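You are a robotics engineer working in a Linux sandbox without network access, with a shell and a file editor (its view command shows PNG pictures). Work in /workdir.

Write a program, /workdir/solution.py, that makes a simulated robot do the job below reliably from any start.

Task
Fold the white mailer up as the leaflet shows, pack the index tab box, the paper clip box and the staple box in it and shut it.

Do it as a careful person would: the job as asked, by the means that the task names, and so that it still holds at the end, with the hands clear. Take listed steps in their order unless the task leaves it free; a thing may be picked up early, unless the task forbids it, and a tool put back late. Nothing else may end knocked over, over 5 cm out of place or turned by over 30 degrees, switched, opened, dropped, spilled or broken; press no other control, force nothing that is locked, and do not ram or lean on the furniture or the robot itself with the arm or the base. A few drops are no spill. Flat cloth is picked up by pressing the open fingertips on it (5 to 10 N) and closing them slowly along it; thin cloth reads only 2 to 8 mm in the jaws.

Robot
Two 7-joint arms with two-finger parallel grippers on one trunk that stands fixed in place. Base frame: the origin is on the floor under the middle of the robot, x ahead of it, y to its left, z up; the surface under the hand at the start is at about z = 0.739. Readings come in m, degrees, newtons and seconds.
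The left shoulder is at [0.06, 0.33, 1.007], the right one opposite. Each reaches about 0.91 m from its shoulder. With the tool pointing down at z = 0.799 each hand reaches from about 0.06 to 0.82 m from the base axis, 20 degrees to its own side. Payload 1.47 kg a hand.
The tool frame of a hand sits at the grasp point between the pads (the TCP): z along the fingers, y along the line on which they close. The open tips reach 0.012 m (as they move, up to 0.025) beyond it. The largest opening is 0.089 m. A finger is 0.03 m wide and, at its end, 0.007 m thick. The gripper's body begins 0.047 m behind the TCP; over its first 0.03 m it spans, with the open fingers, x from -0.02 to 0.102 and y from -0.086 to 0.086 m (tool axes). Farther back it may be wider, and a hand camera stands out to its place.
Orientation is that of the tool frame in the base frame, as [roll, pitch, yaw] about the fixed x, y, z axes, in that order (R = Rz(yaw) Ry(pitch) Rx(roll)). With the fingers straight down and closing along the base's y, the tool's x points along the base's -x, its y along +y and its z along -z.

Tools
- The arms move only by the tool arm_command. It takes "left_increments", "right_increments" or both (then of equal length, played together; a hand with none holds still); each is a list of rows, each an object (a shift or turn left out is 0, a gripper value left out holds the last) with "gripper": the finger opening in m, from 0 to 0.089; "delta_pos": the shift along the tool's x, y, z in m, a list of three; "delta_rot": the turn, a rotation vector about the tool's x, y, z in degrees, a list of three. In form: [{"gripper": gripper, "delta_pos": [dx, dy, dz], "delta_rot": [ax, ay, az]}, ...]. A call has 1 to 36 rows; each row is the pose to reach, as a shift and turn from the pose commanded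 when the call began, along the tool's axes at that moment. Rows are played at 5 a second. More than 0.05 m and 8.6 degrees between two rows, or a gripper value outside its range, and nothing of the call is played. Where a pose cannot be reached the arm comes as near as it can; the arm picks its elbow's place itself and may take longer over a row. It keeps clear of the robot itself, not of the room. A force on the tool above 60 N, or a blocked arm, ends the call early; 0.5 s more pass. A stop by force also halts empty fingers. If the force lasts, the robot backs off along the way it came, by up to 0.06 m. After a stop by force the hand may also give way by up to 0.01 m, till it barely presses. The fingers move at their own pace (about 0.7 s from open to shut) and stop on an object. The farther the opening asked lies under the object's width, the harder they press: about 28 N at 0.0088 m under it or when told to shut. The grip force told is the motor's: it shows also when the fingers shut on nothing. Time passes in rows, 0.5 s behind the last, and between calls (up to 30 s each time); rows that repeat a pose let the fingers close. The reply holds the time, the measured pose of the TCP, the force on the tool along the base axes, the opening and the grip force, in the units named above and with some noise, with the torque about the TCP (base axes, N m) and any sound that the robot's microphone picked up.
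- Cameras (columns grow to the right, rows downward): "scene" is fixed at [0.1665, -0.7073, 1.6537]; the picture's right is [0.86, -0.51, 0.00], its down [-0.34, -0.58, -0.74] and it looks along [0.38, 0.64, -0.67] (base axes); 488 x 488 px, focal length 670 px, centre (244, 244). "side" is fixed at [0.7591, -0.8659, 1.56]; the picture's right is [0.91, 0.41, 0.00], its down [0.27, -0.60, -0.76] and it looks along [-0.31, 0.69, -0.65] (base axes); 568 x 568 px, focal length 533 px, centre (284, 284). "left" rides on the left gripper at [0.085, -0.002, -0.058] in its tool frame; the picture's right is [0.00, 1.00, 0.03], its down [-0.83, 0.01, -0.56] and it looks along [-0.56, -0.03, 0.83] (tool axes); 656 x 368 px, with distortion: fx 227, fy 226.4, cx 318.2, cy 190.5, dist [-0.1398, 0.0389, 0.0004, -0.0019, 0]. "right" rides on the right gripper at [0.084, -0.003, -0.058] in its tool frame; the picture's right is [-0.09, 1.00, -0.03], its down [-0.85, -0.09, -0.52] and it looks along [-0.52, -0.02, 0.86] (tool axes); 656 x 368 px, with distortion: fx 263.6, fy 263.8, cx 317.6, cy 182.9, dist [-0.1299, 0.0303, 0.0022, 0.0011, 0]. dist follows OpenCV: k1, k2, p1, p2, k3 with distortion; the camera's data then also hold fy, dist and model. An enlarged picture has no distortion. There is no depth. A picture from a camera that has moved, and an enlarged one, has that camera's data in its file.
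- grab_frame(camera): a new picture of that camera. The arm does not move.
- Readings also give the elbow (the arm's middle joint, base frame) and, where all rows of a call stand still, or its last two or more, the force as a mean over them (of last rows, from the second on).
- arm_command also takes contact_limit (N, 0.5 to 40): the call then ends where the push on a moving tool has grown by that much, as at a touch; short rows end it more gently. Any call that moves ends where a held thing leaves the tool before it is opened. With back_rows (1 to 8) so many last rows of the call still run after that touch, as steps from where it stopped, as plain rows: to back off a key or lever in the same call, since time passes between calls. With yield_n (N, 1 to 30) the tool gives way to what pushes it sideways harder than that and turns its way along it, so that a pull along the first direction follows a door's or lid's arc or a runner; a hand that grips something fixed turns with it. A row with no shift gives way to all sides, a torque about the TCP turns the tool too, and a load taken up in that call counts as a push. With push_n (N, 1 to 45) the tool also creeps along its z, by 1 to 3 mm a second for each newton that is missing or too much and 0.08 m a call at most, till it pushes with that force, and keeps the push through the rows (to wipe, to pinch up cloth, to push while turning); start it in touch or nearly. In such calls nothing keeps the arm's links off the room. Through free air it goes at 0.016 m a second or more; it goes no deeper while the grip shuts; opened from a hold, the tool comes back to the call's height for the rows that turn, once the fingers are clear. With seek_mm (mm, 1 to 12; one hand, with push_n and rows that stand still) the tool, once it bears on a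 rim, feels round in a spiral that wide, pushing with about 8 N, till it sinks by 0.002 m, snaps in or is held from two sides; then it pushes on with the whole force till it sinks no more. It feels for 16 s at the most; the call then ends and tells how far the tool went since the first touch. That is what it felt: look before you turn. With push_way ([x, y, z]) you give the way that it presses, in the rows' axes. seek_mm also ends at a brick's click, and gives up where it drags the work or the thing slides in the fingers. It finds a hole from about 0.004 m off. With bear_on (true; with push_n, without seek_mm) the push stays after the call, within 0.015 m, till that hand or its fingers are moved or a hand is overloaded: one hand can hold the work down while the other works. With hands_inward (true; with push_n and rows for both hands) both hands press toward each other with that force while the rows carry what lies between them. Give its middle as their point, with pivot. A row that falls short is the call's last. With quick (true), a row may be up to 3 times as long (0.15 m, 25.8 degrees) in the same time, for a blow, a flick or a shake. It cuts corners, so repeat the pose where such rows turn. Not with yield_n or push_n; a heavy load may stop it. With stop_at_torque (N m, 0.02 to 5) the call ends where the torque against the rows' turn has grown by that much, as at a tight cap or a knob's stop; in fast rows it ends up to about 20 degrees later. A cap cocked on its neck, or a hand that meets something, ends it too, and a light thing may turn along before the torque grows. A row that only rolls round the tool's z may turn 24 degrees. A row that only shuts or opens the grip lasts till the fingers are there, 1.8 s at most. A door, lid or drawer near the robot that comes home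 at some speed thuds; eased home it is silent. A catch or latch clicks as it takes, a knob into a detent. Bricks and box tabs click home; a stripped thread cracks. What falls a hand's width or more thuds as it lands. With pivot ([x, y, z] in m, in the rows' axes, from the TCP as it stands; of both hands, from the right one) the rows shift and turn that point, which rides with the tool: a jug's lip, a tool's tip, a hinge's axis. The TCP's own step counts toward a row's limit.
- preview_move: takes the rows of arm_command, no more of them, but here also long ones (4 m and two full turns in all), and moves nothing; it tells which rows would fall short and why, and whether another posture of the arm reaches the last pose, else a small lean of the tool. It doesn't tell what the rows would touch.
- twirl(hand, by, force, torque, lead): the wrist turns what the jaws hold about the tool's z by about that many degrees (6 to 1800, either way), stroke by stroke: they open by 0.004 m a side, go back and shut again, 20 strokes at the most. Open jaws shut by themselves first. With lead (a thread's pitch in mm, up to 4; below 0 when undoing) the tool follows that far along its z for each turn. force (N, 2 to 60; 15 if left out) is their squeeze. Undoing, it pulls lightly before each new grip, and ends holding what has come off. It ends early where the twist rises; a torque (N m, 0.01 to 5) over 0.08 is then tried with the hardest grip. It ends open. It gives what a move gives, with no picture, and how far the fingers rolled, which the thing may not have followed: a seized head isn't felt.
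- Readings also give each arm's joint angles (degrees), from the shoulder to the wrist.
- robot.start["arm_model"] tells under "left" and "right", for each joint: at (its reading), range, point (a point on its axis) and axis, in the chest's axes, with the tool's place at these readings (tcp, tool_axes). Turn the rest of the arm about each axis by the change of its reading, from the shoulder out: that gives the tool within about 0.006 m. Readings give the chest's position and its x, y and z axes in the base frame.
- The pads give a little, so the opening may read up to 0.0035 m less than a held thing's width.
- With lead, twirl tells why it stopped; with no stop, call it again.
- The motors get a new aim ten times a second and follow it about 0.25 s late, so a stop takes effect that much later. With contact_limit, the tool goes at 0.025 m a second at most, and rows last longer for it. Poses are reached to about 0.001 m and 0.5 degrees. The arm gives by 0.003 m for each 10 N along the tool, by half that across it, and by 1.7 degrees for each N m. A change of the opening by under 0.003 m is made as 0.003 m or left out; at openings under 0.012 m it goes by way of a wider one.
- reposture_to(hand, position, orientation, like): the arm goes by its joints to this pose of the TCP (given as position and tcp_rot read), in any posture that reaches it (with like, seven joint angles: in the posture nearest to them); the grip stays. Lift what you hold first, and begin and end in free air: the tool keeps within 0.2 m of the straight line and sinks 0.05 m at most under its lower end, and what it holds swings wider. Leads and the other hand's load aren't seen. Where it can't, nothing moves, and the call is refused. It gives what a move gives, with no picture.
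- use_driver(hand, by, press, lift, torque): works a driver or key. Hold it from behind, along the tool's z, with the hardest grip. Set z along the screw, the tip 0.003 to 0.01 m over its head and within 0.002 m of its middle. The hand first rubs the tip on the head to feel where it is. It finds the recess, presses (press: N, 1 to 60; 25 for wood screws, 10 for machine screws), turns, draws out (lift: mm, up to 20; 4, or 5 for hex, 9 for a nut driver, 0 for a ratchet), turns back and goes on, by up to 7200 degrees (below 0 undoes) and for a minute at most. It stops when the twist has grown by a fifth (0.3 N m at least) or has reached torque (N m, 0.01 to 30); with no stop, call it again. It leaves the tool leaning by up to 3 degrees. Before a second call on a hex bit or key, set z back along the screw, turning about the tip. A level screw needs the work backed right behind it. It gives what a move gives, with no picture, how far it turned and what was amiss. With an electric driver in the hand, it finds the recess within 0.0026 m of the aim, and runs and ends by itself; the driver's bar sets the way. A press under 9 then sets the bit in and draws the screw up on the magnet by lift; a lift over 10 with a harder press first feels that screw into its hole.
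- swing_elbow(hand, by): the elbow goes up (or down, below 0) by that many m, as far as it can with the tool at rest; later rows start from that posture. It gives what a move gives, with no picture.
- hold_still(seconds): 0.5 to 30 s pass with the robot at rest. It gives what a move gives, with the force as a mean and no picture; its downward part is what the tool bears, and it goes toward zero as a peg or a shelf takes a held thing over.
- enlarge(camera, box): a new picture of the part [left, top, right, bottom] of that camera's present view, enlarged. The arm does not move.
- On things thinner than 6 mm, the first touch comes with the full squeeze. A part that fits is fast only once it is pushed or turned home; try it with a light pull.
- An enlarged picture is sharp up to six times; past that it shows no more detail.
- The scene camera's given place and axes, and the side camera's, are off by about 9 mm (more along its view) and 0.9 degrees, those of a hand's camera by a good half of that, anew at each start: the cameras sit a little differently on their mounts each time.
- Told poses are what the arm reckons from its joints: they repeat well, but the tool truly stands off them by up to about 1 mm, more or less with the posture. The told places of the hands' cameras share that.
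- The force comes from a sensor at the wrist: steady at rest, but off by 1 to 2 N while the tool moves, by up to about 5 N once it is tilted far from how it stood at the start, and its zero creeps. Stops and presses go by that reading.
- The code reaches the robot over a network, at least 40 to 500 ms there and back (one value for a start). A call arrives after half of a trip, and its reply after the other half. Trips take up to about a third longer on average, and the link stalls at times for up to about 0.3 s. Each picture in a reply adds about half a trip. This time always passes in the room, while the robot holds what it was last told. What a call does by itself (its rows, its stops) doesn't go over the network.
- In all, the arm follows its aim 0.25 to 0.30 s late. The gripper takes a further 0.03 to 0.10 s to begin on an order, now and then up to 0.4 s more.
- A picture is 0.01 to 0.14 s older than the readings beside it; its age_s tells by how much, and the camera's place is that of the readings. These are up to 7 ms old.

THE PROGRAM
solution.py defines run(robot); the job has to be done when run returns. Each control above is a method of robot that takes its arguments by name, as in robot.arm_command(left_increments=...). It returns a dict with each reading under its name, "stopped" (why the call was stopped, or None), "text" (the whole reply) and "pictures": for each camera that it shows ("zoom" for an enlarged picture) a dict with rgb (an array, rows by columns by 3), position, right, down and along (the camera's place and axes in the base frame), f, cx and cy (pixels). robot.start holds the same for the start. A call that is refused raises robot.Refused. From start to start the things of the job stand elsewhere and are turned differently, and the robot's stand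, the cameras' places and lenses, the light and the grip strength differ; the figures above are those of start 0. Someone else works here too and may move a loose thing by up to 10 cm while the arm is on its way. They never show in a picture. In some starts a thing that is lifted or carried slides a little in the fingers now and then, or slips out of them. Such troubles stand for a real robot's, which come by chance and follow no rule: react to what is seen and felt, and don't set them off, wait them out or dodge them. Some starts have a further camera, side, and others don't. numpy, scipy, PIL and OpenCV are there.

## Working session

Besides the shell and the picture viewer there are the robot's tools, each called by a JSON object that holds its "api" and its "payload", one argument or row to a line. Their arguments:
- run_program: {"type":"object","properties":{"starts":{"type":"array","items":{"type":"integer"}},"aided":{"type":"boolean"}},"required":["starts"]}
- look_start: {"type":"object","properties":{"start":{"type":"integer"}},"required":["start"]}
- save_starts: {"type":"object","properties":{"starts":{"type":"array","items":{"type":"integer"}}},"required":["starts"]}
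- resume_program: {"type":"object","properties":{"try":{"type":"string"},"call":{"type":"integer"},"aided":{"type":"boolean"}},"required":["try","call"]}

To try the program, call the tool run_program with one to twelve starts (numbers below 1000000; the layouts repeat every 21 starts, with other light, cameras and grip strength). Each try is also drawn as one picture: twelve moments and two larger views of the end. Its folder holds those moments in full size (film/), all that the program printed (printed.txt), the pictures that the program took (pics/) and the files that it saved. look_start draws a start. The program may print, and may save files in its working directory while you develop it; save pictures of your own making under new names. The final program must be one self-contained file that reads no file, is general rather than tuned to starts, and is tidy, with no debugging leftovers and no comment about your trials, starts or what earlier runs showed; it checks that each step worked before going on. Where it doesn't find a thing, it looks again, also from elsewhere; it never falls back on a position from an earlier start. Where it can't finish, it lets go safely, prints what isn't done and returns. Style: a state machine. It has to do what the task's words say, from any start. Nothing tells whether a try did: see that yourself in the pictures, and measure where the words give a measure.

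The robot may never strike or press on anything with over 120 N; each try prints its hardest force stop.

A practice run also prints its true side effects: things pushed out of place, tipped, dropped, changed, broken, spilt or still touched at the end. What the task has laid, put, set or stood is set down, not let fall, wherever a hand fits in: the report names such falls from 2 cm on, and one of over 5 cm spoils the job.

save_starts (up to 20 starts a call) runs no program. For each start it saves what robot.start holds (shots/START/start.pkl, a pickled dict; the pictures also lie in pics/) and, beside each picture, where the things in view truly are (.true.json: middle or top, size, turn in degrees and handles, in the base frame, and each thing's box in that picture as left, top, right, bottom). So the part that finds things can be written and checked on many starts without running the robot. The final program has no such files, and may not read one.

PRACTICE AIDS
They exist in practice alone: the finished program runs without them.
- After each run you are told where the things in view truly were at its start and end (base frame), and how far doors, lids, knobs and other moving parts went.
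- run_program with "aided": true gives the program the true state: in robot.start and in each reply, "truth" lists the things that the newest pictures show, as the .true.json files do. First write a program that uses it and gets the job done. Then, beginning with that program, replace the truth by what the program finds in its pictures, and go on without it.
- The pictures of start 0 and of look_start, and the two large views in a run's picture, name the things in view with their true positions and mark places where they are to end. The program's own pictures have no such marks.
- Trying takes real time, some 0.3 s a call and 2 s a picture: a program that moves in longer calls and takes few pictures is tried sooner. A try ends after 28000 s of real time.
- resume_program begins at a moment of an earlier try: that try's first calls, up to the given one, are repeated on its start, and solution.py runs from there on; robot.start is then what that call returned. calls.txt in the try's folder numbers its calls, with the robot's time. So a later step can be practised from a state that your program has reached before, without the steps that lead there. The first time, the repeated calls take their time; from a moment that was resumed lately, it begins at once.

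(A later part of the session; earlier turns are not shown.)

View /tmp/ends.png

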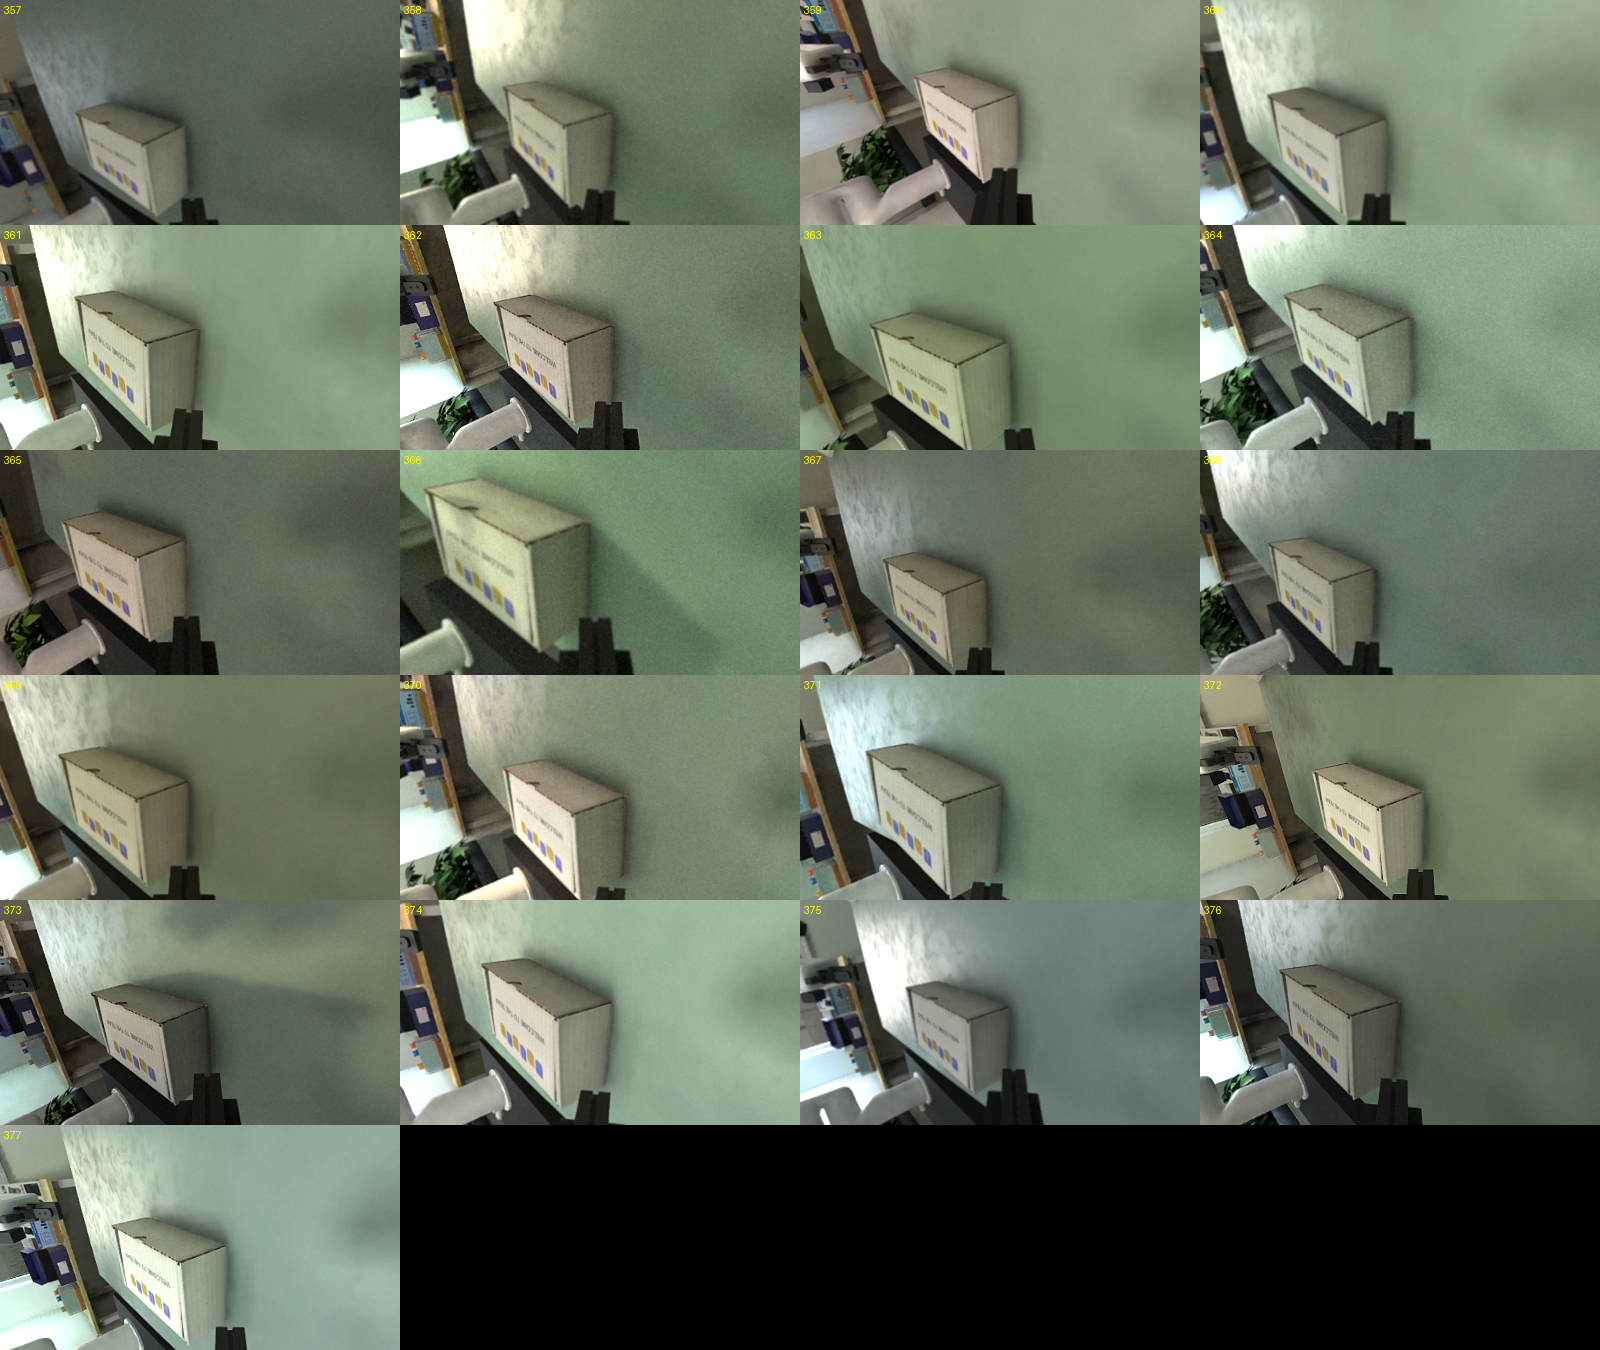

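View /tmp/trays.png

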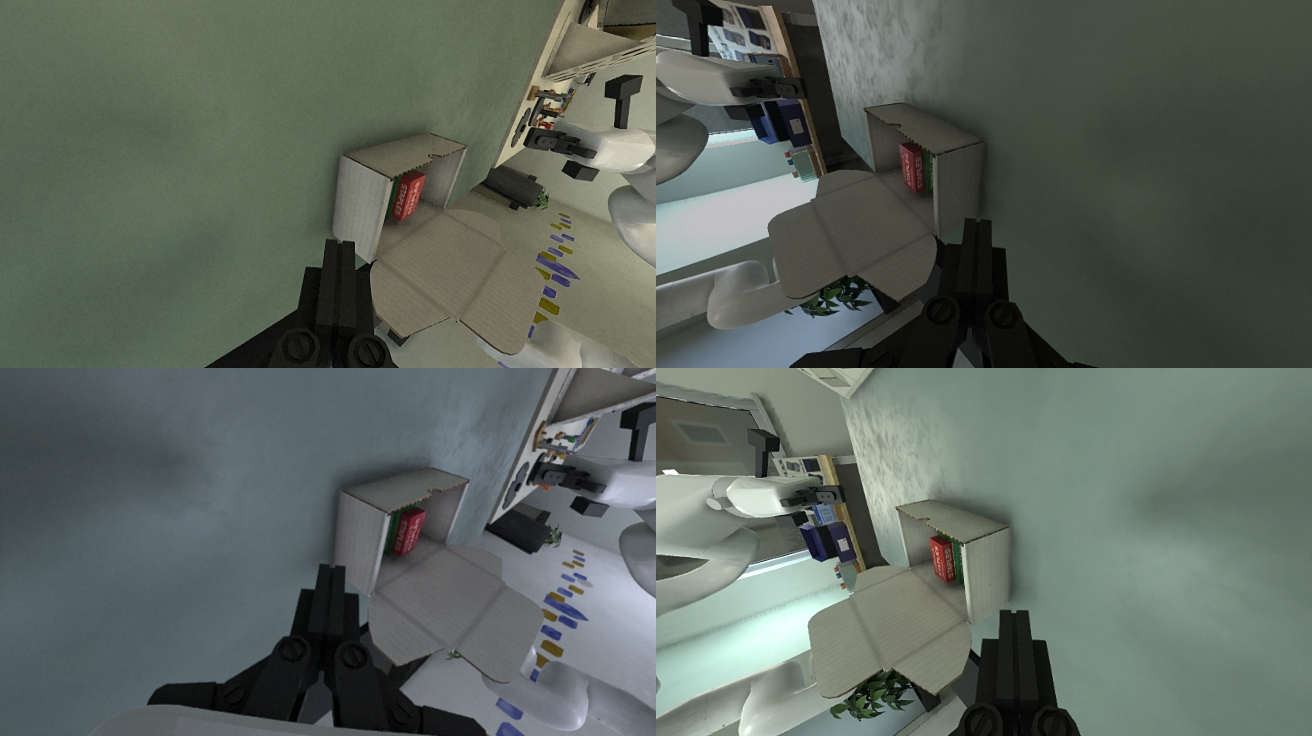

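```bash
cd /workdir && python3 -c "
from PIL import Image
im=Image.new('RGB',(1312,736))
for i,f in enumerate(['376/pics/697_left','376/pics/698_right','377/pics/567_left','377/pics/568_right']):
    im.paste(Image.open('runs/140_start%s.png'%f).point(lambda v:min(255,int(v*1.7))),(656*(i%2),368*(i//2)))
im.save('/tmp/trays2.png')"; cat runs/139_*/printed.txt runs/140_*/printed.txt | sort | uniq -c
```

```text
      1 Could not fold the other ears: the panel ('back ear', 1) stands at 72 degrees.
      1 Could not fold the other ears: the panel ('back ear', 1) stands at 77 degrees.
      6 Could not lift the back wall: it has slipped off the finger.
     21 The mailer is folded, packed and shut.
```

View /tmp/trays2.png

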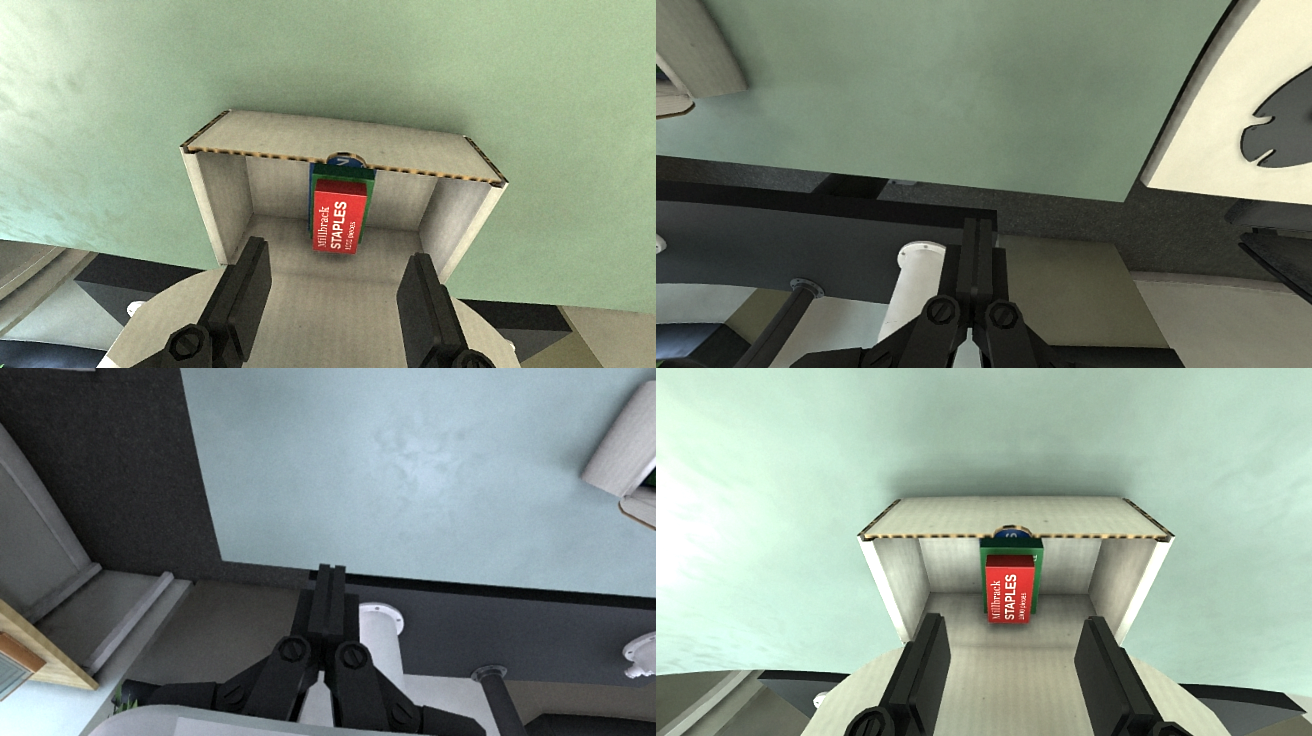

